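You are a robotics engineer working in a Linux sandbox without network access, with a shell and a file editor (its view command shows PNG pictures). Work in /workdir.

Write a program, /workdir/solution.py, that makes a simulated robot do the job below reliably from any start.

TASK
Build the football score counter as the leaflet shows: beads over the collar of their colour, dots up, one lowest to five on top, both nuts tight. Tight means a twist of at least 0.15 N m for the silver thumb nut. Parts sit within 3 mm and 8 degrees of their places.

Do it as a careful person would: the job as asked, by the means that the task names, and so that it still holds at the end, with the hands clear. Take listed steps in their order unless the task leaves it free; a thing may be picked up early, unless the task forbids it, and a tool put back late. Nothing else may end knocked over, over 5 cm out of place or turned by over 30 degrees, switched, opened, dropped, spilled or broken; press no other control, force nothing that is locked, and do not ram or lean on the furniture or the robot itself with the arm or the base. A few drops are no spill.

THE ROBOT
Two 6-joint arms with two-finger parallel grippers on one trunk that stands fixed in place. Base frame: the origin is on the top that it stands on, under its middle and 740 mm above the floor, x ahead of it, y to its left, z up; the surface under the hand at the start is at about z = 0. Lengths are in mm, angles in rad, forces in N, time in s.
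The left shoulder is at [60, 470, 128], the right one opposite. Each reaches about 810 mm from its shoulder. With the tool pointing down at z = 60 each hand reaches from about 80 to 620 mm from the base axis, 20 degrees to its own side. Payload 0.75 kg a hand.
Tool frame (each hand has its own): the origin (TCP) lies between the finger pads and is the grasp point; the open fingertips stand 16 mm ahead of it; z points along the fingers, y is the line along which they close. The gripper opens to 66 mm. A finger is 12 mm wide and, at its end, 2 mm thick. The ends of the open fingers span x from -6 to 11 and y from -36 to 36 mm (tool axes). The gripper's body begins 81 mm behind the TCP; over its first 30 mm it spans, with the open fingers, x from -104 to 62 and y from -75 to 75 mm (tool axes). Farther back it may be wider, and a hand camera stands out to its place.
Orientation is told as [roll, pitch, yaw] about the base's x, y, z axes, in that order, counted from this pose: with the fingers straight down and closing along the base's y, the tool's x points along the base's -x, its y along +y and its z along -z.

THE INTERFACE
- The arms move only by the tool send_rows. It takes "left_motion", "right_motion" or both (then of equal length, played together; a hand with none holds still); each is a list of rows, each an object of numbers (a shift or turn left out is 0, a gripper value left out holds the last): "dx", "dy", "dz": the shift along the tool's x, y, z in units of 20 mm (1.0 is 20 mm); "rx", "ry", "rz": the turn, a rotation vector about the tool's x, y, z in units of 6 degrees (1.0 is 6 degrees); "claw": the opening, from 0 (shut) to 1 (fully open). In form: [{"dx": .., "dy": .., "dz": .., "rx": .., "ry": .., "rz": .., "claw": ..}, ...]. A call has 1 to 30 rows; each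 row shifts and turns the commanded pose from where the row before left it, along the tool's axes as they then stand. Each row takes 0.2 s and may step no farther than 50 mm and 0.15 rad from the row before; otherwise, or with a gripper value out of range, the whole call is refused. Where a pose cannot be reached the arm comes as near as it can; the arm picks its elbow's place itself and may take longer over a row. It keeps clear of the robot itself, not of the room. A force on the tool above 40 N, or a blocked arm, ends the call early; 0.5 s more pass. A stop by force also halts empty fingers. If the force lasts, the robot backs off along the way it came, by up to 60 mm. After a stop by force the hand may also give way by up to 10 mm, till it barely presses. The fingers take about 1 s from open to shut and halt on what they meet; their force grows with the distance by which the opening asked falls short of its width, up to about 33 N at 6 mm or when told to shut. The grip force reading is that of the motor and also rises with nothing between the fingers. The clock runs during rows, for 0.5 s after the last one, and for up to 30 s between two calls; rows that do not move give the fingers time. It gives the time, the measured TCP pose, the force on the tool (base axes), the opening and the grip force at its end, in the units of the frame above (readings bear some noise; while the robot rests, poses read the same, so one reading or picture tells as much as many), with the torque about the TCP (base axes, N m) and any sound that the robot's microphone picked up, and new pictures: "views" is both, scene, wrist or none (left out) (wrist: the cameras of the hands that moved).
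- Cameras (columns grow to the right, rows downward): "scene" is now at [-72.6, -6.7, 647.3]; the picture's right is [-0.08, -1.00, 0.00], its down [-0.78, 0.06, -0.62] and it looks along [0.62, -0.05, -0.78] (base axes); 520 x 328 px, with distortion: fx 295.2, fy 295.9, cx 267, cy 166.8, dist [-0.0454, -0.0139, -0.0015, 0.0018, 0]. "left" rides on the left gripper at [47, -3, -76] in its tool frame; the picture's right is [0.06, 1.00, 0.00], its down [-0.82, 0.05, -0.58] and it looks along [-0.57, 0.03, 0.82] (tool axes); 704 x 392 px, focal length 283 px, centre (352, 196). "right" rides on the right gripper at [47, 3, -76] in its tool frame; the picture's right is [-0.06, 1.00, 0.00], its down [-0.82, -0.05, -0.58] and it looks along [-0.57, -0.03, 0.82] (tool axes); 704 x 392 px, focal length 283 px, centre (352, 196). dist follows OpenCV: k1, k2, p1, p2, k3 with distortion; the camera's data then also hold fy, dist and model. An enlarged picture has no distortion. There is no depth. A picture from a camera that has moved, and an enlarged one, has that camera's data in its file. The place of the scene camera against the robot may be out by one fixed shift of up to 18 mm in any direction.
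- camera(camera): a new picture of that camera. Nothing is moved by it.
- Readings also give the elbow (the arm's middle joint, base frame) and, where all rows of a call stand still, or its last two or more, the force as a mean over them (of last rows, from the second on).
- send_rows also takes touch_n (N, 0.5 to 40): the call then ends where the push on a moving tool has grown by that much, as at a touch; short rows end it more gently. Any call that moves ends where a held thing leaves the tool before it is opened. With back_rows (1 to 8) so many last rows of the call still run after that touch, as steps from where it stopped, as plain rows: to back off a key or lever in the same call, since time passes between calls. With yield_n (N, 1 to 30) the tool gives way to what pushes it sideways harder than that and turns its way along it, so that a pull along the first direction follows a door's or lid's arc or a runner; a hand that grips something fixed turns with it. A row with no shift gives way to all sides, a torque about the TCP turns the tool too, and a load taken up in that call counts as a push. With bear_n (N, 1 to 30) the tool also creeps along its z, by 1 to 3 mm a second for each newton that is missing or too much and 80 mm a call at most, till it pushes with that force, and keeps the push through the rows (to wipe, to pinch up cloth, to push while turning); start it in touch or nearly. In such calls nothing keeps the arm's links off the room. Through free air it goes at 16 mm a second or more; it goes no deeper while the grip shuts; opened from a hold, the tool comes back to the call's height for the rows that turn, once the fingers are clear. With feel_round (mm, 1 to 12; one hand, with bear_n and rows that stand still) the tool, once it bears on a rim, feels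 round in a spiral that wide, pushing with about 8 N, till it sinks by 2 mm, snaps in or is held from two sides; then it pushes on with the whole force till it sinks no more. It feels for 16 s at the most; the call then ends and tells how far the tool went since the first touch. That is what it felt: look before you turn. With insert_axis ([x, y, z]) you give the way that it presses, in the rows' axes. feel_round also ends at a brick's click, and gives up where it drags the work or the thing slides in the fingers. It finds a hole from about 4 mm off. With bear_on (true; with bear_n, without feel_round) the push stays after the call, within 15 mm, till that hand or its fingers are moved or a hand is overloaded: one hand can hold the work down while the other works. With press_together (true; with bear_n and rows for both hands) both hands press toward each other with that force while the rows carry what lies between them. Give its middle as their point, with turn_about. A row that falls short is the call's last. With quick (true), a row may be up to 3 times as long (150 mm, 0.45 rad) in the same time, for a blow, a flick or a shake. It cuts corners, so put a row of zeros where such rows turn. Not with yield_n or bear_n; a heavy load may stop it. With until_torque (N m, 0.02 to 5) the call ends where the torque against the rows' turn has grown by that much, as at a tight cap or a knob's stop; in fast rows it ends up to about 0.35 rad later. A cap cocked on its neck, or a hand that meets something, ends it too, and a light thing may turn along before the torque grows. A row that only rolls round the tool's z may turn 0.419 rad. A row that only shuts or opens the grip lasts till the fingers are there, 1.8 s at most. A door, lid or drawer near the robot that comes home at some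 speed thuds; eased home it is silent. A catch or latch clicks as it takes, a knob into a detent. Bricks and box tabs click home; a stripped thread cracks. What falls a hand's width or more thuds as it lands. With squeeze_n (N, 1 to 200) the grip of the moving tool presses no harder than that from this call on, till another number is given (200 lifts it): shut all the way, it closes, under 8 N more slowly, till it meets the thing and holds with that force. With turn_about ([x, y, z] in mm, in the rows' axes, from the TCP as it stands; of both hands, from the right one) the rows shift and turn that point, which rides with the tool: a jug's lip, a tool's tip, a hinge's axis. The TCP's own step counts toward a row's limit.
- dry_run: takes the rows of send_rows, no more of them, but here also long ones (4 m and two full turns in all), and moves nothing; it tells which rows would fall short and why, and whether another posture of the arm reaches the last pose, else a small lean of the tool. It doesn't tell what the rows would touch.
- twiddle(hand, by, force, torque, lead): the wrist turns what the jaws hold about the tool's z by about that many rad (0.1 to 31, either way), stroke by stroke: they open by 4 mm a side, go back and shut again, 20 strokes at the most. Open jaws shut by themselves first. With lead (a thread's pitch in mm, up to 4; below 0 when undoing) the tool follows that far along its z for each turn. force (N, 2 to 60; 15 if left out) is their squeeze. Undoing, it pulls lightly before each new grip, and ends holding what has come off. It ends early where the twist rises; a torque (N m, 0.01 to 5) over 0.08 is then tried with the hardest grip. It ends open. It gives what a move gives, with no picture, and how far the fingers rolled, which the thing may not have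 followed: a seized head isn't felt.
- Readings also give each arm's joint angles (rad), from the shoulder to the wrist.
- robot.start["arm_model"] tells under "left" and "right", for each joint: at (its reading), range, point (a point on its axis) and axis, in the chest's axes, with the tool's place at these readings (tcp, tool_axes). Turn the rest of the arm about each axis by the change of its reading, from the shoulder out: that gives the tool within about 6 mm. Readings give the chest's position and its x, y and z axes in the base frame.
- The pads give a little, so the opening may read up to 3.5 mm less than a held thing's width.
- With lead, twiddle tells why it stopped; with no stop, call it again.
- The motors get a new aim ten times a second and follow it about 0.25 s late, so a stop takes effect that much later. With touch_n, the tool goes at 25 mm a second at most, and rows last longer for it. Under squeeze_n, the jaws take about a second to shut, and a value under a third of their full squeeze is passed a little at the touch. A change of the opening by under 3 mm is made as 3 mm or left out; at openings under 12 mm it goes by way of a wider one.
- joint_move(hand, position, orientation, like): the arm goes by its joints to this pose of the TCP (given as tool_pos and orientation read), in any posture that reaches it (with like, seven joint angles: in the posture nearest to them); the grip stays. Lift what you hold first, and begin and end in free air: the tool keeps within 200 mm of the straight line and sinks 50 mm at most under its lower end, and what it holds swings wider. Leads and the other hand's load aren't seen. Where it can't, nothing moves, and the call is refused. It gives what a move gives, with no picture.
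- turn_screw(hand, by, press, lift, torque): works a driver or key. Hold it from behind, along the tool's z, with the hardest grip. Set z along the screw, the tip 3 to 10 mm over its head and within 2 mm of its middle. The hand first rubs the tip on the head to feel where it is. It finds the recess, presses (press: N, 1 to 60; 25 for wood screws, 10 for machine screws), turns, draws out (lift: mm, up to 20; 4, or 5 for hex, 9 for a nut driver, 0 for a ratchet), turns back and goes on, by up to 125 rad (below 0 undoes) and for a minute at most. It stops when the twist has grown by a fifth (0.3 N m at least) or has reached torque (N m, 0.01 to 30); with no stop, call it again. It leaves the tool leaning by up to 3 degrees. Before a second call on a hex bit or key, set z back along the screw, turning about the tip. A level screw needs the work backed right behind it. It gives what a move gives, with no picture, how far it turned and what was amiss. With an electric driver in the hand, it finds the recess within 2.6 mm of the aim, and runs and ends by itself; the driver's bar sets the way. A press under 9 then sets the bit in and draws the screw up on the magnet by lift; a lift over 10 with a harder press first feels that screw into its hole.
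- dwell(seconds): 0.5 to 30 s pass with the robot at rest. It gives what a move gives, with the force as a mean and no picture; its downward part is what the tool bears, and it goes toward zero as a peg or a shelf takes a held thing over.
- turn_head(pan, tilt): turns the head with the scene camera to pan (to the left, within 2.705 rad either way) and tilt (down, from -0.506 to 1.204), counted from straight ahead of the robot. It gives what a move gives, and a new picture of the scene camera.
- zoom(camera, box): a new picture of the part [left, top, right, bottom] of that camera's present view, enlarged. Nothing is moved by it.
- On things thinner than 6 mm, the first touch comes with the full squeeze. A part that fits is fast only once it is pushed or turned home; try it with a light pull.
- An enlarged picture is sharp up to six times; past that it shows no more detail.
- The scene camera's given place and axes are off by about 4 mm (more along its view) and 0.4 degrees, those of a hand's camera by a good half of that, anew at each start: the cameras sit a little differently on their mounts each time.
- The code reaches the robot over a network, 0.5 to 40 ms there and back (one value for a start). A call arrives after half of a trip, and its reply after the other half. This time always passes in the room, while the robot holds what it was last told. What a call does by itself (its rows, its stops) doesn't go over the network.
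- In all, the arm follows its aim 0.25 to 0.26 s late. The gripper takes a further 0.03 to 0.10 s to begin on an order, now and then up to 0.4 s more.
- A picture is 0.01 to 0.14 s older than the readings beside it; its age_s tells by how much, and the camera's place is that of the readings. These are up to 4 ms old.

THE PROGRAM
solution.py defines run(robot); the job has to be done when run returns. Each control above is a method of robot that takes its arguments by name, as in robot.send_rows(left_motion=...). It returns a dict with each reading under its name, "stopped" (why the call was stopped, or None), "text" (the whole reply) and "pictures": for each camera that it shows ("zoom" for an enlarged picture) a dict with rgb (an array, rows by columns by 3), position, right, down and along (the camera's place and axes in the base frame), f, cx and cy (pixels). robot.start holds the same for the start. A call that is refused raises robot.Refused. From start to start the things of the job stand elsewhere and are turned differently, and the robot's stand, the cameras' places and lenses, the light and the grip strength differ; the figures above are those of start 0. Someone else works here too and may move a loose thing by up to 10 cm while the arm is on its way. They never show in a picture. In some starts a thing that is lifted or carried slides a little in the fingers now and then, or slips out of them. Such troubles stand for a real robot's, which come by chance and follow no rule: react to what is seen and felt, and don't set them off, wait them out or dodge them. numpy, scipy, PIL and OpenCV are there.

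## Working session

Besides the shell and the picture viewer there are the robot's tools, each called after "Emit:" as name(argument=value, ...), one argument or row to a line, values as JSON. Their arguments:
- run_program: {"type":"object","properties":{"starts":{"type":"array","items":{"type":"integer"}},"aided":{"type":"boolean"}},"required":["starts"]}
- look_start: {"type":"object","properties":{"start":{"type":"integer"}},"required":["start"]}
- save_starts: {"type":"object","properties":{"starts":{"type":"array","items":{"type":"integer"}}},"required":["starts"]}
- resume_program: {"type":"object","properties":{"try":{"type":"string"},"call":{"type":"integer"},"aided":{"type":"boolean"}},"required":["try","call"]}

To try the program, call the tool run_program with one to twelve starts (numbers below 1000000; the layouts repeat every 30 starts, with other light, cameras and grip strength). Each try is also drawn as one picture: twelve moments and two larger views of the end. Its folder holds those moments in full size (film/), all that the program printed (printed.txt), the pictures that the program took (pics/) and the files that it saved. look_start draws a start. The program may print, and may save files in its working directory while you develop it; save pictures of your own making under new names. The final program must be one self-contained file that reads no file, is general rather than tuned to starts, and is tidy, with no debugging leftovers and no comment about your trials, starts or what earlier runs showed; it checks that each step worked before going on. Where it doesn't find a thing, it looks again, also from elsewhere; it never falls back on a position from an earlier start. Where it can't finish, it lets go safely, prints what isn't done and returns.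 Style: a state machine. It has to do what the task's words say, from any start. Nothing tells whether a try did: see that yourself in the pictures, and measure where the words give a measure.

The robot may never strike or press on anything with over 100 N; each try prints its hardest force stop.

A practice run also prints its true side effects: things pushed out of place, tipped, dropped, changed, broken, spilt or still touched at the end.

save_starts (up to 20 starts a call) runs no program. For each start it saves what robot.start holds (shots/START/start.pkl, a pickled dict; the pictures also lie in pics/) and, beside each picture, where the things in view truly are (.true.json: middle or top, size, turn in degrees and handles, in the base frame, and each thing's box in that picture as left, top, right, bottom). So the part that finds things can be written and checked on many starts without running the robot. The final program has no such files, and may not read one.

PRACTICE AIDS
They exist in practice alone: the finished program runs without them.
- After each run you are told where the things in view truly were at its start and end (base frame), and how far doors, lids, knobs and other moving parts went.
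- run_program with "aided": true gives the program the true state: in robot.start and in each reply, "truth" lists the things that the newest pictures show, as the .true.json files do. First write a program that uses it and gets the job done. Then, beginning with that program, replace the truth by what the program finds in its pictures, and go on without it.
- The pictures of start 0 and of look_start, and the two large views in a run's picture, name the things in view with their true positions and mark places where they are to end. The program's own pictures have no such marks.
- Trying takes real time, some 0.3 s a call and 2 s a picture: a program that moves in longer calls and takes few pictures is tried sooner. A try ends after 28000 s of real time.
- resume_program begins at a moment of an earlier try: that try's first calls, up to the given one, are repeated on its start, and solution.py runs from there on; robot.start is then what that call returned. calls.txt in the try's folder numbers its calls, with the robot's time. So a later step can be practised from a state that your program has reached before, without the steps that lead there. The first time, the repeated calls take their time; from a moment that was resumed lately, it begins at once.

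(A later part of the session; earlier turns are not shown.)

```bash
cd /workdir && cat src/k_job.py
```

```text
# ---------------------------------------------------------------- the job

MOST_SETBACKS = 12    # in any one step


class State(enum.Enum):
    """The states of the job; each is handled by the method of Job that has its name."""

    LOOK_AROUND, CALIBRATE, SURVEY, SHIFT_FOOT, FIND_PART, CHOOSE_GRASP, PICK = range(7)
    LAY_DOWN, AIM, THREAD, START_NUT, REACH_NUT, RUN_DOWN, TIGHTEN, RECOVER, GIVE_UP, END = range(7, 17)


class Job:
    def __init__(self, robot):
        readings = {key: value for key, value in robot.start.items() if key != "pictures"}
        self.arms = [Arm(robot, name, readings) for name in ("left", "right")]
        self.head, self.room = Head(robot), Room(self.arms)
        self.view, self.calibrated = None, False
        self.arm, self.plan = self.arms[0], None    # the arm at work, and what it is to do
        self.unchecked, self.released = None, False    # a part that was taken up, and whether it was put on
        self.nut, self.strokes, self.tight = None, 0, []
        self.setbacks, self.misses, self.passed = 0, 0, []

    def run(self):
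        state, why = State.LOOK_AROUND, "it does not get on"
        while state is not State.END:
            log(round(self.arm.readings["time_s"]), state.name)  # DEV
            try:
                state = getattr(self, state.name.lower())()
            except (Trouble, self.arm.robot.Refused) as trouble:
                log("TROUBLE", round(self.arm.readings["time_s"]), state.name, self.wanted(), trouble)  # DEV
                self.setbacks, why = self.setbacks + 1, trouble
                state = State.END if state is State.GIVE_UP else State.RECOVER
            if self.setbacks > MOST_SETBACKS and state in (State.RECOVER, State.FIND_PART, State.SHIFT_FOOT):
                state = State.GIVE_UP
        left = self.left_to_do()
        print(f"Not done ({why}): {', '.join(left)}." if left else "The score counter is built and both nuts are tight.")

    # ---- what is to be done

    def wanted(self):
        """The part that the leaflet asks for next."""
        colour = min(RODS, key=self.room.stacks.get)
        if self.room.stacks[colour] < 5:
            return Part(colour, None, self.room.stacks[colour] + 1)
        return Part("nut" if self.room.barred else "bar", None)

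    def left_to_do(self):
        beads = [f"{colour} bead {dots}" for dots in range(1, 6) for colour in RODS if dots > self.room.stacks[colour]]
        nuts = [f"a tight nut on the {colour} rod" for colour in RODS if colour not in self.tight]
        return beads + ["the end bar"] * (not self.room.barred) + nuts

    def step_done(self):
        self.setbacks, self.misses, self.passed, self.unchecked = 0, 0, [], None
        for arm in self.arms:
            arm.failed = []

    # ---- looking

    def see_foot(self, leeway):
        """Parks the arms and views the table. Gives an enlarged picture of the foot, and its pose in that."""
        for arm in self.arms:
            park(self.room, arm)
        self.head.turn((0.0, 0.25, -0.25)[self.misses % 3])
        self.view = self.head.top_view()
        for guess in (lambda: self.room.foot, lambda: self.view.foot_guess(self.room.stacks)):
            guess = guess()
            if guess is not None:
                picture = self.head.look(guess[:3, 3] + 85 * UP, 230)
                fit = fit_foot(picture, self.room.foot_shape, guess, [12, 12, leeway, 0.01, 0.01, 0.1])
                log("  scene foot", gap(guess, fit.pose)[:3], gap(guess, fit.pose)[3:] / RAD, np.array([fit.found(g)[0] for g in ("tip", "rod", "box", "collar")]))  # DEV
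                if min(fit.found("box")[0], fit.found("collar")[0]) > 0.5:
                    return picture, fit.pose
        self.misses += 1
        raise Trouble("the foot is not to be seen")

    def viewpoints(self):
        """Views of the table, each with the means to enlarge it: the head's, then the hands' from several places."""
        yield self.view, self.head.look
        behind = self.room.foot[:3, 3] + 110 * unit(self.room.foot[:3, 3])
        for self.arm in sorted(self.arms, key=lambda arm: norm(behind - arm.linkage.shoulder)):
            side = np.sign(self.arm.linkage.shoulder[1])
            for target in (behind, (200, 60 * side, 0), (380, 300 * side, 0)):
                postures = view_postures(self.arm, np.array(target, float), self.room.blocks(self.arm), (340,))
                if len(postures):
                    costs = strain(self.arm, postures) - 0.03 * self.arm.linkage.tool(postures)[:, 2, 3]
                    travel(self.arm, postures[costs.argmin()], self.room.blocks(self.arm), opening=FULL_OPENING)
                    yield TopView([self.arm.look()]), self.arm.look
            park(self.room, self.arm)

    def look_around(self):
        """Finds the foot and what stands about, well enough for the arms to come near."""
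        self.room.foot = None
        _, foot = self.see_foot(15)
        self.head.shift[2] -= foot[2, 3]
        self.room.foot, self.view = standing(*foot[:2, 3], yaw_of(foot)), self.head.top_view()
        self.room.take_in(self.view)
        return State.CALIBRATE

    def calibrate(self):
        """Learns the faults of the arms and of all cameras by looking at the foot from many sides."""
        room, sightings, first = self.room, [], self.room.foot
        for arm in self.arms:
            arm.faults = FAULTS_MEAN.copy()
        for self.arm in self.arms:
            arm = self.arm
            blocks = room.blocks(arm) + [post(room.rod(colour), 25, 0, ROD_TOP + 15) for colour in RODS]
            for posture in varied(view_postures(arm, room.foot[:3, 3] + 70 * UP, blocks, (260 + 12 * (self.setbacks % 3),)), 5):
                with contextlib.suppress(Blocked):
                    travel(arm, posture, blocks, 28)
                    picture = arm.look()
                    fit = fit_foot(picture, room.foot_shape, aim_at_collars(picture, room.foot), [20, 20, 20, 0.05, 0.05, 0.1])
                    log("  view", arm.name, fit.quality())  # DEV
                    if fit.quality() > 0.45:
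                        sightings.append(Sighting(arm, picture, fit))
                        room.foot, off = solve_faults(self.arms, sightings, room.foot)
            if sum(sighting.arm is arm for sighting in sightings) < 4 - self.setbacks // 3 or off.max() > 4:
                raise Trouble(f"the {arm.name} hand's camera does not show the foot as expected")
            park(room, arm)
        fit = fit_foot(self.head.look(first[:3, 3] + 85 * UP, 230), room.foot_shape, first, [12, 12, 3, 0.01, 0.01, 0.1])
        if fit.quality() < 0.5 or norm(gap(first, fit.pose)[:2]) > 3:
            raise Trouble("the foot has been moved")
        self.head.shift += apply(room.foot, FOOT_HEIGHT * UP) - apply(fit.pose, FOOT_HEIGHT * UP)
        log("  off", off, "shift", self.head.shift, "foot", room.foot[:2, 3], yaw_of(room.foot) / RAD)  # DEV
        self.calibrated = True
        self.step_done()
        return State.SURVEY

    def survey(self):
        """Looks the table over, checks the last step, and decides what comes next."""
        room = self.room
        room.part = None
        picture, foot = self.see_foot(1.5)
        seen = standing(*apply(foot, FOOT_HEIGHT * UP)[:2], yaw_of(foot))
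        if norm(gap(room.foot, seen) * [1, 1, 0, 0, 0, 80]) > 2.5:
            room.foot = seen
        room.take_in(self.view)
        if self.arm.part:
            return State.AIM
        self.check(picture, foot)
        if not self.left_to_do():
            return State.END
        untouched = not any(room.stacks.values()) and not self.setbacks
        if (untouched and overreach(room, room.foot) > 0) or not can_finish(room):
            return State.SHIFT_FOOT
        return State.REACH_NUT if len(room.nuts) > len(self.tight) else State.FIND_PART

    def check(self, picture, foot):
        """Takes note of whether the part last taken up sits on the counter."""
        room, kind = self.room, self.unchecked and self.unchecked.kind
        if kind in RODS:
            shows = next_bead_shows(room, picture, foot, kind)
            if self.released if shows is None else shows:
                room.stacks[kind] += 1
                self.step_done()
        elif kind == "bar":
            room.barred = seat_error(self.head, self.unchecked, foot @ pose(None, SEATED_BAR * UP)) < 4
            if room.barred:
                self.step_done()
        elif kind == "nut":
            seats = {colour: foot @ pose(None, RODS[colour] + SEATED_NUT * UP) for colour in RODS}
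            room.nuts = [c for c in RODS if c in self.tight or seat_error(self.head, Part("nut", None), seats[c]) < 12]

    def find_part(self):
        wanted = self.wanted()
        for view, look in self.viewpoints():
            self.room.part = search(self.room, view, look, wanted, self.passed, self.misses % 2)
            if self.room.part:
                straightened(self.room.part)
                self.room.take_in(self.view)
                park(self.room, self.arm)
                return State.CHOOSE_GRASP
        self.misses, self.setbacks, self.passed = self.misses + 1, self.setbacks + 2, []
        raise Trouble(f"{wanted} is not to be seen")

    # ---- taking parts

    def choose_grasp(self):
        room = self.room
        options = grasps(room, room.part, self.arms)
        self.plan = direct_grasp(room, room.part, options) or relay_grasp(room, room.part, options)
        if not self.plan:
            self.passed += [room.part.centre]
            raise Trouble(f"{room.part} cannot be taken where it lies")
        if self.plan.arm is not self.arm:
            park(room, self.arm)
        self.arm = self.plan.arm
        log("  plan", room.part, room.part.centre, "tilt", room.part.tilt / RAD, self.arm.name, "cost", self.plan.cost, "hold", self.plan.hold[:3, 3], self.plan.hold[:3, 2] / RAD)  # DEV
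        return State.PICK

    def pick(self):
        """Comes down on the part, looking twice on the way, grips it and lifts it."""
        room, arm, part, tool = self.room, self.arm, self.room.part, self.plan.tool
        planned, dots, posture = part.pose, part.dots, arm.linkage.posture(tool)
        arm.failed.append(posture)
        travel(arm, arm.linkage.posture(backed(tool, HOVER)), room.blocks(arm), opening=part.width + SPARE, then=[posture])
        for reach, back in ((18, 16), (6, 0)):
            if not look_closely(arm, part, reach) or part.dots not in (dots, self.wanted().dots):
                self.passed.append(planned[:3, 3])
                raise Trouble(f"{self.wanted()} is not where it was seen")
            straightened(part)
            if back and (norm(part.centre - planned[:3, 3]) > 12 or angle(part.pose[:3, 2], planned[:3, 2]) > 0.25
                         or part.dots != dots) and self.setbacks < 6:
                self.setbacks += 1
                arm.failed.pop()
                return State.CHOOSE_GRASP
            tool = nearest_turn(round_about(part.pose, self.plan.hold, 360 if part.round else 2), tool)
            arm.way_out = backed(tool, HOVER)
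            arm.glide(backed(tool, back), 60 if back else 30)
        miss = gap(arm.tool, tool)[:3]  # DEV
        arm.trim(tool)
        log("  miss", miss, gap(arm.tool, tool)[:3])  # DEV
        arm.grip(0)
        if not arm.holds(part):
            raise Trouble(f"the fingers have missed {part}")
        arm.part, arm.hold, arm.way_out = part, inv(arm.tool) @ part.pose, moved(arm.tool, LIFT * UP)
        room.part, self.unchecked, self.released = None, part, False
        arm.glide(arm.way_out)
        arm.way_out = None
        regauge(arm)
        arm.failed.pop()
        return State.AIM

    def lay_down(self):
        """Lays the held part on a bare spot, from where it can be taken better."""
        room, arm = self.room, self.arm
        self.setbacks += 1
        laying = best_laying(room, arm)
        if not laying:
            raise Trouble(f"there is no place for {arm.part}")
        log("  lay", arm.part, laying.tool[:3, 3], "tilt", angle((laying.tool @ arm.hold)[:3, 2], UP) / RAD, "tool", angle(laying.tool[:3, 2], -UP) / RAD, laying.cost)  # DEV
        posture, above = arm.linkage.posture([laying.tool, moved(laying.tool, LIFT * UP)])
        arm.failed.append(posture)
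        travel(arm, above, room.blocks(arm), then=[posture])
        arm.way_out = moved(laying.tool, LIFT * UP)
        arm.glide(laying.tool, 35)
        arm.trim(laying.tool)
        arm.let_go(arm.part.width + SPARE)
        arm.glide(backed(laying.tool, HOVER))
        arm.way_out, self.unchecked = None, None
        arm.failed.pop()
        rise(room, arm)
        return State.SURVEY

    # ---- putting parts on

    def aim(self):
        """Carries the held part over its rod, where it measures both anew."""
        room, arm, part = self.room, self.arm, self.arm.part
        fitting = best_fitting(room, arm, part, arm.hold) if part.dots == self.wanted().dots else None
        if not fitting or len(arm.failed) % 4 == 3:
            return State.LAY_DOWN
        posture, colours = arm.linkage.posture(fitting.tool), [fitting.colour] if part.round else list(RODS)
        arm.failed.append(posture)
        rise(room, arm)
        for sight in sight_postures(room, arm, colours, posture)[:7:3]:
            travel(arm, sight, room.blocks(arm))
            regauge(arm)
            picture = arm.look()
            arm.cover(picture, part=True)
            if sight_foot(room, arm, picture, colours):
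                break
        else:
            raise Trouble("the rod is not where it was seen")
        arm.failed.pop()
        if not best_fitting(room, arm, part, arm.hold):
            return State.LAY_DOWN
        self.plan = cheapest([fitting_on(room, arm, part, fitting.colour, arm.hold, posture)])
        if not self.plan:
            raise Trouble(f"{part} has slid in the fingers")
        arm.failed.append(posture)
        log("  fit", self.plan.colour, "cost", self.plan.cost, "lowest", self.plan.lowest, arm.linkage.posture(self.plan.tool))  # DEV
        travel(arm, arm.linkage.posture(self.over(ROD_TOP + 14)), room.blocks(arm), 12,
               then=arm.linkage.posture([self.over(self.plan.lowest)]))
        arm.way_out = self.over(ROD_TOP + 14)
        arm.glide(self.over(ROD_TOP + 3), 30)
        miss = (arm.tool @ arm.hold - self.plan.tool @ arm.hold)[:2, 3]
        log("  over", miss)  # DEV
        if part.kind not in RODS or norm(miss) > 1.2:
            arm.settle(self.over(ROD_TOP + 3), apply(arm.hold, -part.half[2] * UP), 0.8 if part.kind in RODS else 0.5)
        return State.START_NUT if part.kind == "nut" else State.THREAD

    def over(self, level):
        """The tool's pose that has the underside of the held part at this height on its rod."""
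        return moved(self.plan.tool, UP * (level - ROD_TOP))

    def thread(self):
        """Slides a bead down its rod, or the bar onto the rods' shoulders, and lets go."""
        arm, part = self.arm, self.arm.part
        levels = (ROD_TOP - 14, SHOULDER - 14, self.plan.lowest + 1) if part.round else (ROD_TOP - 11, SHOULDER - 1)
        for level in levels:
            arm.glide(self.over(level), 25 if level > SHOULDER - 20 else 50)
            if underside(arm) > level + 2.5:
                arm.trim(self.over(level))
            log("  down", level, (arm.tool @ arm.hold - self.over(level) @ arm.hold)[:3, 3], arm.read("wrist_force"))  # DEV
            if underside(arm) > level + (6 if part.round else 4.5):
                raise Trouble(f"{part} does not go down")
        if not arm.holds(part):
            raise Trouble(f"{part} has left the fingers")
        arm.let_go(part.width + 10)
        self.released = True
        arm.glide(self.over(ROD_TOP + 22), 90)
        arm.way_out = None
        return State.SURVEY

    def start_nut(self):
        """Sets the nut on the thread and gives it a first turn."""
        room, arm = self.room, self.arm
        arm.glide(self.over(ROD_TOP - 4), 10)
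        log("  set", (arm.tool @ arm.hold - self.over(ROD_TOP) @ arm.hold)[:3, 3], arm.read("wrist_force"))  # DEV
        arm.roll(roll_range(room, arm, arm.tool)[1] - arm.posture[5], 0.18)
        log("  turned", (arm.tool @ arm.hold - self.over(ROD_TOP) @ arm.hold)[:3, 3], arm.read("wrist_force"))  # DEV
        self.nut, self.strokes = arm.part, 0
        self.nut.pose, arm.part, arm.way_out = arm.tool @ arm.hold, None, moved(arm.tool, 25 * UP)
        room.nuts.append(self.plan.colour)
        return State.RUN_DOWN

    def reach_nut(self):
        """Brings an open hand round a nut that is on its rod but not yet tight."""
        room, colour = self.room, next(c for c in self.room.nuts if c not in self.tight)
        self.nut, self.strokes = Part("nut", pose(None, room.rod(colour, SEATED_NUT + 4))), 0
        plans = {arm: fitting_on(room, arm, self.nut, colour, plain_hold(self.nut)) for arm in self.arms}
        self.arm = arm = min(plans, key=lambda a: plans[a].cost)
        self.plan = plans[arm]
        if not np.isfinite(self.plan.cost):
            raise Trouble("the nut is out of reach")
        travel(arm, arm.linkage.posture(self.over(ROD_TOP + 14)), room.blocks(arm), opening=50)
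        if not look_closely(arm, self.nut, 12):
            raise Trouble("the nut is not where it was seen")
        arm.way_out = arm.tool
        arm.glide(nearest_turn(round_about(pose(None, self.nut.centre), plain_hold(self.nut), 360), arm.tool), 25)
        return State.RUN_DOWN

    def run_down(self):
        """One stroke with a light grip; it ends early where the nut meets the bar."""
        room, arm = self.room, self.arm
        first, last = roll_range(room, arm, arm.tool)
        grip_nut(room, arm, self.plan.colour, self.nut, first, 10)
        self.strokes += last - first
        if self.strokes > 90:
            raise Trouble("the nut does not run down")
        stopped = arm.roll(last - arm.posture[5], 0.18, until_torque=0.08)
        log("  stroke to", arm.posture[5], stopped, arm.read("torque"))  # DEV
        arm.way_out = moved(arm.tool, 25 * UP)
        return State.TIGHTEN if stopped or self.strokes > 55 else State.RUN_DOWN

    def tighten(self):
        room, arm, colour = self.room, self.arm, self.plan.colour
        first, last = roll_range(room, arm, arm.tool)
        for press in (8, 13):
            grip_nut(room, arm, colour, self.nut, np.clip(arm.posture[5] - 0.3, first, last - 1.0), 200)
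            twist = twist_home(arm, press) if self.nut.centre[2] < SEATED_NUT + 3 else 0.0
            if twist < 0.14:
                return State.RUN_DOWN
            if twist > TIGHT - 0.06:
                break
        if twist < 0.22:
            raise Trouble("the nut cannot be made tight")
        arm.synced = False
        arm.let_go(44)
        self.tight.append(colour)
        self.step_done()
        arm.glide(arm.way_out)
        arm.way_out = None
        return State.SURVEY

    def shift_foot(self):
        """Takes the foot by a rod, and slides it to where the hands can stand over both rods."""
        room = self.room
        self.setbacks += 1
        plan = best_shift(room)
        if not plan:
            if self.wanted().kind in RODS:
                return State.FIND_PART
            raise Trouble("the foot cannot be brought within reach")
        self.arm, arm, held = plan.arm, plan.arm, inv(room.foot) @ plan.tool
        log("  shift", plan.by[:2], gap(room.foot, dragged(room.foot, plan.colour, plan.by))[[0, 1, 5]], arm.name, plan.colour, plan.tool[:3, 3], "lean", angle(plan.tool[:3, 2], -UP) / RAD, plan.cost)  # DEV
        arm.failed.append(arm.linkage.posture(plan.tool))
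        travel(arm, arm.linkage.posture(backed(plan.tool, HOVER)), room.blocks(arm), opening=36, then=arm.failed[-1:])
        fit = fit_foot(arm.look(), room.foot_shape, room.foot, [4, 4, 1, 0.004, 0.004, 0.04])
        log("  foot by", gap(room.foot, fit.pose), fit.found())  # DEV
        if fit.quality() < 0.4:
            raise Trouble("the foot is not where it was seen")
        room.foot = standing(*fit.pose[:2, 3], yaw_of(fit.pose))
        tool = room.foot @ held
        arm.way_out = backed(tool, HOVER)
        arm.glide(tool, 40)
        arm.trim(tool)
        arm.grip(0)
        if abs(arm.opening - 2 * ROD_RADIUS + 1) > 4:
            raise Trouble("the fingers have missed the rod")
        try:
            arm.glide(moved(tool, 3 * UP), 15)
            arm.glide(moved(tool, plan.by + 3 * UP), 25)
            arm.trim(moved(tool, plan.by + 3 * UP))
            arm.glide(moved(tool, plan.by), 15)
        finally:
            log("  dragged", gap(tool, arm.tool)[:3], arm.read("wrist_force"))  # DEV
            room.foot, arm.way_out = dragged(room.foot, plan.colour, gap(tool, arm.tool)[:3]), backed(arm.tool, HOVER)
        arm.synced = False
        arm.let_go(36)
        arm.glide(arm.way_out)
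        arm.way_out = None
        arm.failed.pop()
        rise(room, arm)
        return State.SURVEY

    # ---- when something has gone wrong

    def recover(self):
        """Frees the hand, so that the table can be looked over anew."""
        arm, way_out = self.arm, self.arm.way_out
        arm.synced = False
        arm.sync()
        if arm.part and not arm.holds(arm.part):
            arm.part = None
        if not arm.part:
            arm.let_go(max(arm.opening, 46))
        arm.way_out = None
        if way_out is not None:
            arm.glide(way_out, 40)
        rise(self.room, arm)
        return State.SURVEY if self.calibrated else State.LOOK_AROUND

    def give_up(self):
        with contextlib.suppress(Trouble):
            self.recover()
            if self.arm.part:
                self.lay_down()
        for arm in self.arms:
            park(self.room, arm)
        return State.END


def run(robot):
    Job(robot).run()
```

```bash
cd /workdir && cat src/i_plans.py
```

```text
# ---------------------------------------------------------------- the room

CLUTTER_HEIGHT = 42.0


class Room:
    """What is known of the table: the counter as far as it is built, the part wanted next, and all else."""

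    def __init__(self, arms):
        self.arms, self.in_way, self.foot, self.part = arms, arms, None, None
        self.stacks, self.barred, self.nuts = dict.fromkeys(RODS, 0), False, []
        self.boards, self.leaflet, self.spots = [], [], []
        self.clutter = [post((300, 0), 300, 0, ROD_TOP)]
        self.mounts = [post((0, 0), 60, 0, 100)] + [post(arm.linkage.shoulder, radius, 0, height) for arm in arms
                                                    for radius, height in ((70, 170), (125, 22))]
        self.body = self.mounts + [post((0, 0), 60, 100, 450)]

    def later(self):
        """The room as a later step finds it, with the idle arm out of the way."""
        room = copy.copy(self)
        room.in_way = []
        return room

    def rod(self, colour, height=0.0):
        return apply(self.foot, RODS[colour] + UP * height)

    def pile(self, colour):
        return PILE_BASE + self.stacks[colour] * BEAD_HEIGHT

    def foot_shape(self, eye, tips=True):
        return foot_shape(eye, self.stacks, self.barred, self.nuts, tips)

    def base(self):
        return box_between(self.foot, np.r_[-FOOT_HALF, 0], np.r_[FOOT_HALF, FOOT_HEIGHT])

    def uprights(self):
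        """The counter without its base."""
        blocks = [post(self.rod(colour), radius, FOOT_HEIGHT, top) for colour in RODS for radius, top in
                  ((ROD_RADIUS, ROD_TOP), (COLLAR_RADIUS, COLLAR_TOP), (BEAD_RADIUS, self.pile(colour)))]
        if self.barred:
            blocks.append(Block(self.foot @ pose(None, UP * (BAR_TOP - BAR_HALF[2])), BAR_HALF))
        return blocks + [post(self.rod(colour), NUT_RADIUS, BAR_TOP, BAR_TOP + NUT_HEIGHT) for colour in self.nuts]

    def counter(self):
        return [] if self.foot is None else [self.base()] + self.uprights()

    def things(self, arm):
        """All that an arm keeps clear of, but for the boards and the wanted part."""
        other = [block for a in self.in_way if a is not arm for block in arm_blocks(a)]
        return self.body + other + self.leaflet + self.clutter + self.counter()

    def blocks(self, arm):
        return self.things(arm) + self.boards + ([self.part.block()] if self.part else [])

    def take_in(self, view):
        """Notes the boards, the leaflet, all that lies about, and the bare spots."""
        self.boards, self.leaflet = view.boards(), view.leaflet() or self.leaflet
        known = view.behind(self.counter() + self.leaflet + ([self.part.block()] if self.part else []), 6)
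        self.clutter = [Clutter(opened(view.foreign & ~known, 4.5), CLUTTER_HEIGHT)]
        taken = view.behind(self.counter() + [board for board in self.boards if board.pose[2, 3] >= BOARD_TOP])
        self.spots = []
        for mask, level in ((view.cloth, 0.0), (view.wood, BOARD_TOP)):
            bare = depth_in(~opened(~mask, 3) & ~taken)
            score = bare.clip(max=55) - 0.08 * np.hypot(TABLE[..., 0] - 280, TABLE[..., 1])
            self.spots += [(point * [1, 1, 0] + UP * level, at_points(bare, point))
                           for point in peaks(np.where(bare > 36, score, 0), 1, 75, 7)]

    def open_to(self, view, kind, heaps):
        """The cells of a view in which a loose part of this kind can be told from what else is there.
        The corners of large things look much like nuts, so these count only with `heaps`."""
        fixed = self.uprights() + self.leaflet + self.mounts + [self.base()] * (kind not in RODS)
        free = view.table & view.seen & ~view.behind(fixed, 3)
        if kind == "nut" and not heaps:
            free &= depth_in(~large(opened((view.foreign | view.coloured) & free, 3), 5000)) > 6
        return free

    def rest(self, part, eye):
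        """Slides a part along the line of sight, which tells little of distance, till it rests on something."""
        slides = np.arange(-45, 15, 0.5)[:, None] * unit(part.centre - eye)
        points = (apply(part.pose, part.points()) + slides[:, None]).reshape(-1, 3)
        gaps = [Block(b.pose, b.half - [3, 3, 0]).distance(points) for b in self.boards + [self.base()]]
        touching = np.min(gaps + [points[:, 2]], 0).reshape(len(slides), -1).min(1) <= 0
        if touching.any():
            part.pose = shifted(part.pose, slides[touching.argmax()])


# ---------------------------------------------------------------- plans for the hands

HOVER, LIFT = 55.0, 45.0
SPARE = 14.0    # by so much the fingers open wider than a part
DEPTH = 9.0    # so far ahead of the TCP a part is held
UPRIGHT_REACH = 514.0    # so far from its shoulder a hand can stand upright over a rod
TRAILER_LENGTH = 92.0    # the foot follows a rod that is drawn along like a trailer of this length

Grasp = collections.namedtuple("Grasp", "cost arm hold tool")
Fitting = collections.namedtuple("Fitting", "cost colour tool lowest")
Shift = collections.namedtuple("Shift", "cost arm colour tool by")


def cheapest(plans):
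    """The plan that costs least, or None if none can be done."""
    return min((plan for plan in plans if plan and np.isfinite(plan.cost)), key=lambda plan: plan.cost, default=None)


def plain_hold(part, lean=0.0, rise=0.0):
    """The part's pose between the fingers: the tool leans about the line along which they close,
    and grips by `rise` above the part's waist."""
    turn = spin(1, lean) @ TOOL_DOWN
    waist = (NUT_HEIGHT / 2 + NUT_NECK) / 2 * (part.kind == "nut")
    return pose(turn, UP * DEPTH - turn @ UP * (waist + rise))


def round_about(where, hold, count=24):
    """The tool's poses that have a held thing at `where`, turned about its own axis in so many steps."""
    spins = np.tile(np.eye(4), (count, 1, 1))
    spins[:, :3, :3] = spin(2, np.arange(count) * 2 * np.pi / count)
    return where @ spins @ inv(hold)


def moved(tools, by):
    tools = np.array(tools)
    tools[..., :3, 3] += by
    return tools


def backed(tools, by):
    return moved(tools, -by * tools[..., :3, 2])


def strain(arm, postures):
    """A cost of postures that grows near the joints' limits and near postures that have failed."""
    spare = np.minimum(postures - arm.linkage.limits[0], arm.linkage.limits[1] - postures)
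    cost = (12 * (0.35 - spare).clip(0)).sum(-1) + 0.6 * np.abs(postures[..., 3]) + 0.5 * np.abs(postures[..., 5])
    return cost + sum(25 * (1 - np.linalg.norm(postures - q, axis=-1) / 0.6).clip(0) for q in arm.failed)


def grasp_costs(room, arm, tools, opening, lift=LIFT):
    """The cost of coming to each of these poses with open fingers; infinite where it cannot be done."""
    postures = arm.linkage.posture(np.stack([backed(tools, by) for by in (0, 12, 30, HOVER)] + [moved(tools, lift * UP)], 1))
    costs = np.where(arm.linkage.allows(postures, 0.02).all(1), strain(arm, postures[:, 0]), np.inf)
    for blocks, floor, stages, least, ample in ((room.boards, 0.0, 1, 1.5, 4), (room.things(arm), -FAR, 5, 2, 12)):
        rows = np.flatnonzero(np.isfinite(costs))
        if len(rows):
            free = clearance(arm, postures[rows, :stages], blocks, opening, floor=floor, laden=False)
            free = free.reshape(len(rows), -1).min(1)
            costs[rows] += np.where(free < least, np.inf, 1.5 * (ample - free).clip(0))
    return costs


def grasps(room, part, arms, leans=range(-168, 169, 12)):
    """For each arm and lean the best way to take a part, the cheapest first."""
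    where, found = part.pose, []
    if part.round:
        where = pose(swing(UP, where[:3, 2]) @ spin(2, np.arctan2(where[1, 2], where[0, 2])), part.centre)
    rises = np.array([0, 2, 4, 6.5])
    for arm, lean in itertools.product(arms, leans):
        holds = [plain_hold(part, lean * RAD, rise * np.sign(where[2, 2])) for rise in rises]
        tools = np.concatenate([round_about(where, hold, 24 if part.round else 2) for hold in holds])
        costs = np.repeat(1.5 * rises, len(tools) // len(rises)) + 6 * np.abs(tools[:, 2, 1]) + 0.1 * abs(lean)
        steep = tools[:, 2, 2] < -np.cos(58 * RAD)
        if steep.any():
            tools, costs = tools[steep], costs[steep] + grasp_costs(room, arm, tools[steep], part.width + SPARE)
            found.append(Grasp(costs.min(), arm, inv(tools[costs.argmin()]) @ part.pose, tools[costs.argmin()]))
    return sorted((grasp for grasp in found if np.isfinite(grasp.cost)), key=lambda grasp: grasp.cost)


def seat(room, part, colour, bottom):
    """The pose of a part that is on its rod, or for the bar on both, with its underside at this height."""
    return room.foot @ pose(None, (RODS[colour] if part.round else 0) + UP * (bottom + part.half[2]))


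def final_level(room, part):
    return {"bar": SHOULDER, "nut": BAR_TOP}.get(part.kind) or room.pile(part.kind)


def roll_range(room, arm, tool, opening=44):
    """The first and the last angle of the longest free roll of a hand that stands at this pose."""
    postures = np.tile(arm.linkage.posture(tool), (27, 1))
    postures[:, 5] = np.linspace(-2.6, 2.6, 27)
    free = (clearance(arm, postures, room.body + room.leaflet, opening, 16, laden=False) > 12) & arm.linkage.allows(postures)
    runs = [list(run) for fine, run in itertools.groupby(range(27), free.__getitem__) if fine]
    return postures[max(runs, key=len, default=[0]), 5][[0, -1]]


def fitting_on(room, arm, part, colour, hold, near=None):
    """The best pose of the tool that has a held part just over a rod, and how low its underside can go."""
    tools = round_about(seat(room, part, colour, ROD_TOP), hold, 24 if part.round else 2)
    end = final_level(room, part)
    levels = np.r_[ROD_TOP + 14, np.linspace(ROD_TOP, end, int((ROD_TOP - end) / 6) + 2)]
    postures = arm.linkage.posture(np.stack([moved(tools, UP * (level - ROD_TOP)) for level in levels], 1))
    fine = np.logical_and.accumulate(arm.linkage.allows(postures, 0.02), 1)
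    free = np.zeros(fine.shape)
    if fine.any():
        free[fine] = clearance(arm, postures[fine], room.things(arm), part.width + 8, laden=False)
    lowest = levels[(np.logical_and.accumulate(free >= 3.5, 1).sum(1) - 1).clip(0)]
    costs = strain(arm, postures[:, 1]) + 0.5 * (15 - free[:, :2].min(1)).clip(0)
    costs += 0.15 * (lowest - end) + 2 * (lowest - end - 70).clip(0)
    if near is not None:
        costs += 10 * np.linalg.norm(postures[:, 1] - near, axis=1)
    if part.kind == "nut":
        first, last = roll_range(room, arm, tools[0])
        costs += 4 * np.abs(postures[:, 1, 5] - first - 0.3) + 3 * (first - last) + 16 if last - first > 1.5 else np.inf
        costs += 0.03 * norm(room.rod(colour) - arm.linkage.shoulder)
    costs[lowest > max(end, SHOULDER - 2 * BEAD_HEIGHT) + 1e-6] = np.inf
    return Fitting(costs.min(), colour, tools[costs.argmin()], lowest[costs.argmin()])


def best_fitting(room, arm, part, hold):
    """How a part that is held so is best put on, or None. A nut must be in line with the hand."""
    if part.kind == "nut":
        colours = [colour for colour in RODS if colour not in room.nuts and angle(hold[:3, 2], -UP) < 8 * RAD]
    else:
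        colours = [part.kind] * bool(part.dots) if part.round else ["red"]
    return cheapest(fitting_on(room, arm, part, colour, hold) for colour in colours)


def direct_grasp(room, part, options):
    """The best of these grasps from which the part can be put on, or None."""
    best = None
    for grasp in options:
        if best and grasp.cost > best.cost:
            break
        fitting = best_fitting(room, grasp.arm, part, grasp.hold)
        if fitting:
            best = cheapest([best, grasp._replace(cost=grasp.cost + fitting.cost)])
    return best


def able_arms(room, kind):
    """The arms that can put a part of this kind on, if they hold it well."""
    part = Part(kind, None, 1)
    holds = [plain_hold(part, lean * RAD) for lean in (0, 24, -24, 36, -36, 12, -12)]
    return [arm for arm in room.arms if any(best_fitting(room.later(), arm, part, hold) for hold in holds)]


def layings(room, arm, part, hold):
    """For each bare spot, the best few poses of the tool at which to let go of a held part.
    Upright is best; a nut also stands aslant, and round parts lie on their sides."""
    turns = np.array([pose(spin(2, yaw * RAD) @ spin(1, pitch * RAD) @ TOOL_DOWN)
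                      for yaw in range(0, 360, 20) for pitch in range(-56, 57, 8)])
    held = turns @ hold
    tilts = np.arccos(held[:, 2, 2].clip(-1, 1)) / RAD
    costs = np.select([tilts < 24, (np.abs(tilts - 48) < 12) & (part.kind == "nut"), np.abs(tilts - 91) < 17],
                      [0.7 * tilts, 45, 70 + np.abs(tilts - 88)], 200 + tilts)
    keep = costs < costs.min() + 60
    turns, held, tilts, costs = turns[keep], held[keep], tilts[keep], costs[keep]
    below = (part.points() @ np.swapaxes(held[:, :3, :3], 1, 2))[..., 2].min(1)
    found = []
    for spot, bare in room.spots:
        if bare > part.half[0] + 14:
            tools = moved(turns, spot - held[:, :3, 3] + UP * (1.5 - below[:, None]))
            total = costs + grasp_costs(room, arm, tools, part.width + SPARE) + 0.2 * max(55 - bare, 0)
            for _ in range(1 if part.round and tilts[total.argmin()] < 24 else 3):
                k = total.argmin()
                found.append(Grasp(total[k], arm, hold, tools[k]))
                total[np.linalg.norm(tools[:, :3, 0] - tools[k, :3, 0], axis=1) < 0.9] = np.inf
    return sorted((laying for laying in found if np.isfinite(laying.cost)), key=lambda laying: laying.cost)


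def relay_grasp(room, part, options):
    """The best of these grasps for laying the part down anew, or None."""
    able, best = able_arms(room, part.kind), None
    for grasp in sorted((g._replace(cost=g.cost + 50 * (g.arm not in able)) for g in options), key=lambda g: g.cost):
        if best and grasp.cost > best.cost:
            break
        for laying in layings(room, grasp.arm, part, grasp.hold)[:1]:
            best = cheapest([best, grasp._replace(cost=grasp.cost + laying.cost)])
    return best


def best_laying(room, arm):
    """Where to lay down the held part, so that an arm that is able to put it on can best take it; or None."""
    able, best = able_arms(room, arm.part.kind) or room.arms, None
    for laying in layings(room, arm, arm.part, arm.hold)[:24]:
        if best and laying.cost + 20 > best.cost:
            break
        lying = Part(arm.part.kind, laying.tool @ arm.hold, 1)
        if lying.tilt < 24 * RAD:
            flat = swing(lying.pose[:3, 2], UP) @ lying.pose[:3, :3]
            lying.pose = pose(flat, lying.centre)
            lying.pose[2, 3] = apply(laying.tool @ arm.hold, lying.points())[:, 2].min() - 1.5 + lying.half[2]
        options = grasps(room.later(), lying, able, range(-72, 73, 12))
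        onward = direct_grasp(room.later(), lying, options)
        far = 0.2 * min(norm(lying.centre - a.linkage.shoulder) for a in able)
        cost = onward.cost if onward else 60 + options[0].cost if options else 60 + far
        best = cheapest([best, laying._replace(cost=laying.cost + cost)])
    return best


def overreach(room, foot):
    """By how much a rod of a foot, or of each of several, lies beyond where a hand can turn its nut."""
    rods = foot[..., None, :2, 3] + np.array(list(RODS.values()))[:, :1] * foot[..., None, :2, 0]
    beyond = []
    for arm in room.arms:
        x, y = np.moveaxis(rods - arm.linkage.shoulder[:2], -1, 0)
        swivel = np.abs(np.arctan2(y, x)) - arm.linkage.limits[1, 0] + 0.03
        beyond.append(np.maximum(np.hypot(x, y) - UPRIGHT_REACH, swivel * np.hypot(x, y)))
    return np.min(beyond, 0).max(-1)


def can_finish(room):
    """Whether the bar and the nuts can be put on where the foot stands."""
    nut = Part("nut", None)
    return bool(room.barred or able_arms(room, "bar")) and all(
        cheapest(fitting_on(room.later(), arm, nut, colour, plain_hold(nut)) for arm in room.arms)
        for colour in RODS if colour not in room.nuts)


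def dragged(foot, colour, by):
    """The foot's pose after one of its rods has been drawn along; it swings in behind like a trailer."""
    rod = foot[:3, :3] @ RODS[colour]
    askew = np.arctan2(np.cross(by, rod)[2], by @ rod)
    turn = spin(2, 2 * np.arctan(np.tan(askew / 2) * np.exp(-norm(by[:2]) / TRAILER_LENGTH)) - askew)
    return pose(turn @ foot[:3, :3], foot[:3, 3] + rod + by * [1, 1, 0] - turn @ rod)


def drags(room):
    """Pairs of a rod and a step of it that slide the foot freely to within reach, the slightest first."""
    tried = [(colour, length * way) for colour in RODS for length in range(16, 150, 6) for way in around(36)]
    feet = np.array([dragged(room.foot, *drag) for drag in tried])
    rim = box_points(np.r_[-FOOT_HALF, 4], np.r_[FOOT_HALF, 5], 12)
    rim = rim[(rim[:, 2] == 4) & np.any(np.abs(rim[:, :2]) == FOOT_HALF, 1)]

    def free(foot):
        return np.min([block.distance(apply(foot, rim)) for block in room.body + room.leaflet + room.clutter + room.boards], 0)

    costs = np.array([norm(gap(room.foot, foot) * [1, 1, 0, 0, 0, 50]) for foot in feet])
    beyond = overreach(room, feet)
    costs += np.where(beyond > -4, np.inf, 2 * (beyond + 10).clip(0))
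    now, found = free(room.foot), []
    for k in np.argsort(costs)[:np.isfinite(costs).sum()]:
        colour, by = tried[k]
        if len(found) < 40 and all(np.all(free(dragged(room.foot, colour, share * by)) >= np.minimum(now - 1, 6))
                                   for share in (1, 0.75, 0.5, 0.25)):
            found.append((costs[k] + (16 - free(feet[k]).min()).clip(0), k))
    return [tried[k] for _, k in sorted(found)]


def best_shift(room):
    """How to bring the foot within reach by one of its rods, or None."""
    for colour, by in drags(room)[:16]:
        after, plans = copy.copy(room), []
        after.foot = dragged(room.foot, colour, by)
        for arm in room.arms if can_finish(after) else ():
            heights = np.arange(SHOULDER - 18, room.pile(colour) + 14, -25)
            holds = [pose(spin(1, lean * RAD) @ TOOL_DOWN, 2 * UP) for lean in (0, 20, -20, 40, -40, 60, -60, 85, -85)]
            tools = np.concatenate([round_about(pose(None, room.rod(colour, z)), hold) for z in heights for hold in holds])
            costs = 0.06 * tools[:, 2, 3] + 4 * tools[:, 2, 2] + grasp_costs(room, arm, tools, 36, 6)
            costs += grasp_costs(after, arm, moved(tools, by), 36, 6)
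            plans.append(Shift(costs.min(), arm, colour, tools[costs.argmin()], by))
        if cheapest(plans):
            return cheapest(plans)
    return None


def sight_postures(room, arm, colours, near):
    """Postures close to `near`, the best first, from which the camera sees the ends of these rods past the hand."""
    start = arm.linkage.tool(near)
    tip = np.mean([room.rod(colour, ROD_TOP) for colour in colours], 0)
    ahead = unit(np.cross(start[:3, 1], -UP) * [1, 1, 0])
    side = np.cross(ahead, UP)
    tools = [moved(pose(rot(lean * RAD * side), tip) @ pose(None, -tip) @ start, -back * ahead + aside * side + rise * UP)
             for lean in (-20, 0, 20) for back in (0, 15, 30, 45, 65) for aside in (-45, -25, 0, 25, 45) for rise in (12, 30, 55)]
    postures = arm.linkage.posture(tools)
    postures = postures[arm.linkage.allows(postures, 0.02)]
    picture = Picture(arm.robot.start["pictures"][arm.name])
    arm.cover(picture)
    arm.cover(picture, part=True)
    marks = np.array([[room.rod(colour, z) + 6 * out for z in (SHOULDER - 10, SHOULDER, ROD_TOP) for out in around(6)]
                      for colour in colours])
    corners = apply(room.foot, [(x, y, FOOT_HEIGHT) for x in (-55, 0, 55) for y in (-38, 38)])
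    costs = []
    for q, tool in zip(postures, arm.linkage.tool(postures)):
        picture.pose = tool @ arm.mount()
        ends = picture.shows(picture.project(marks), 12).mean(1)
        costs.append(6 * norm(q - near) - 10 * ends.max() - 4 * ends.mean() - 1.5 * picture.shows(picture.project(corners)).mean())
    postures = postures[np.argsort(costs)[:30]]
    return postures[clearance(arm, postures, room.blocks(arm)) >= 8] if len(postures) else postures
```

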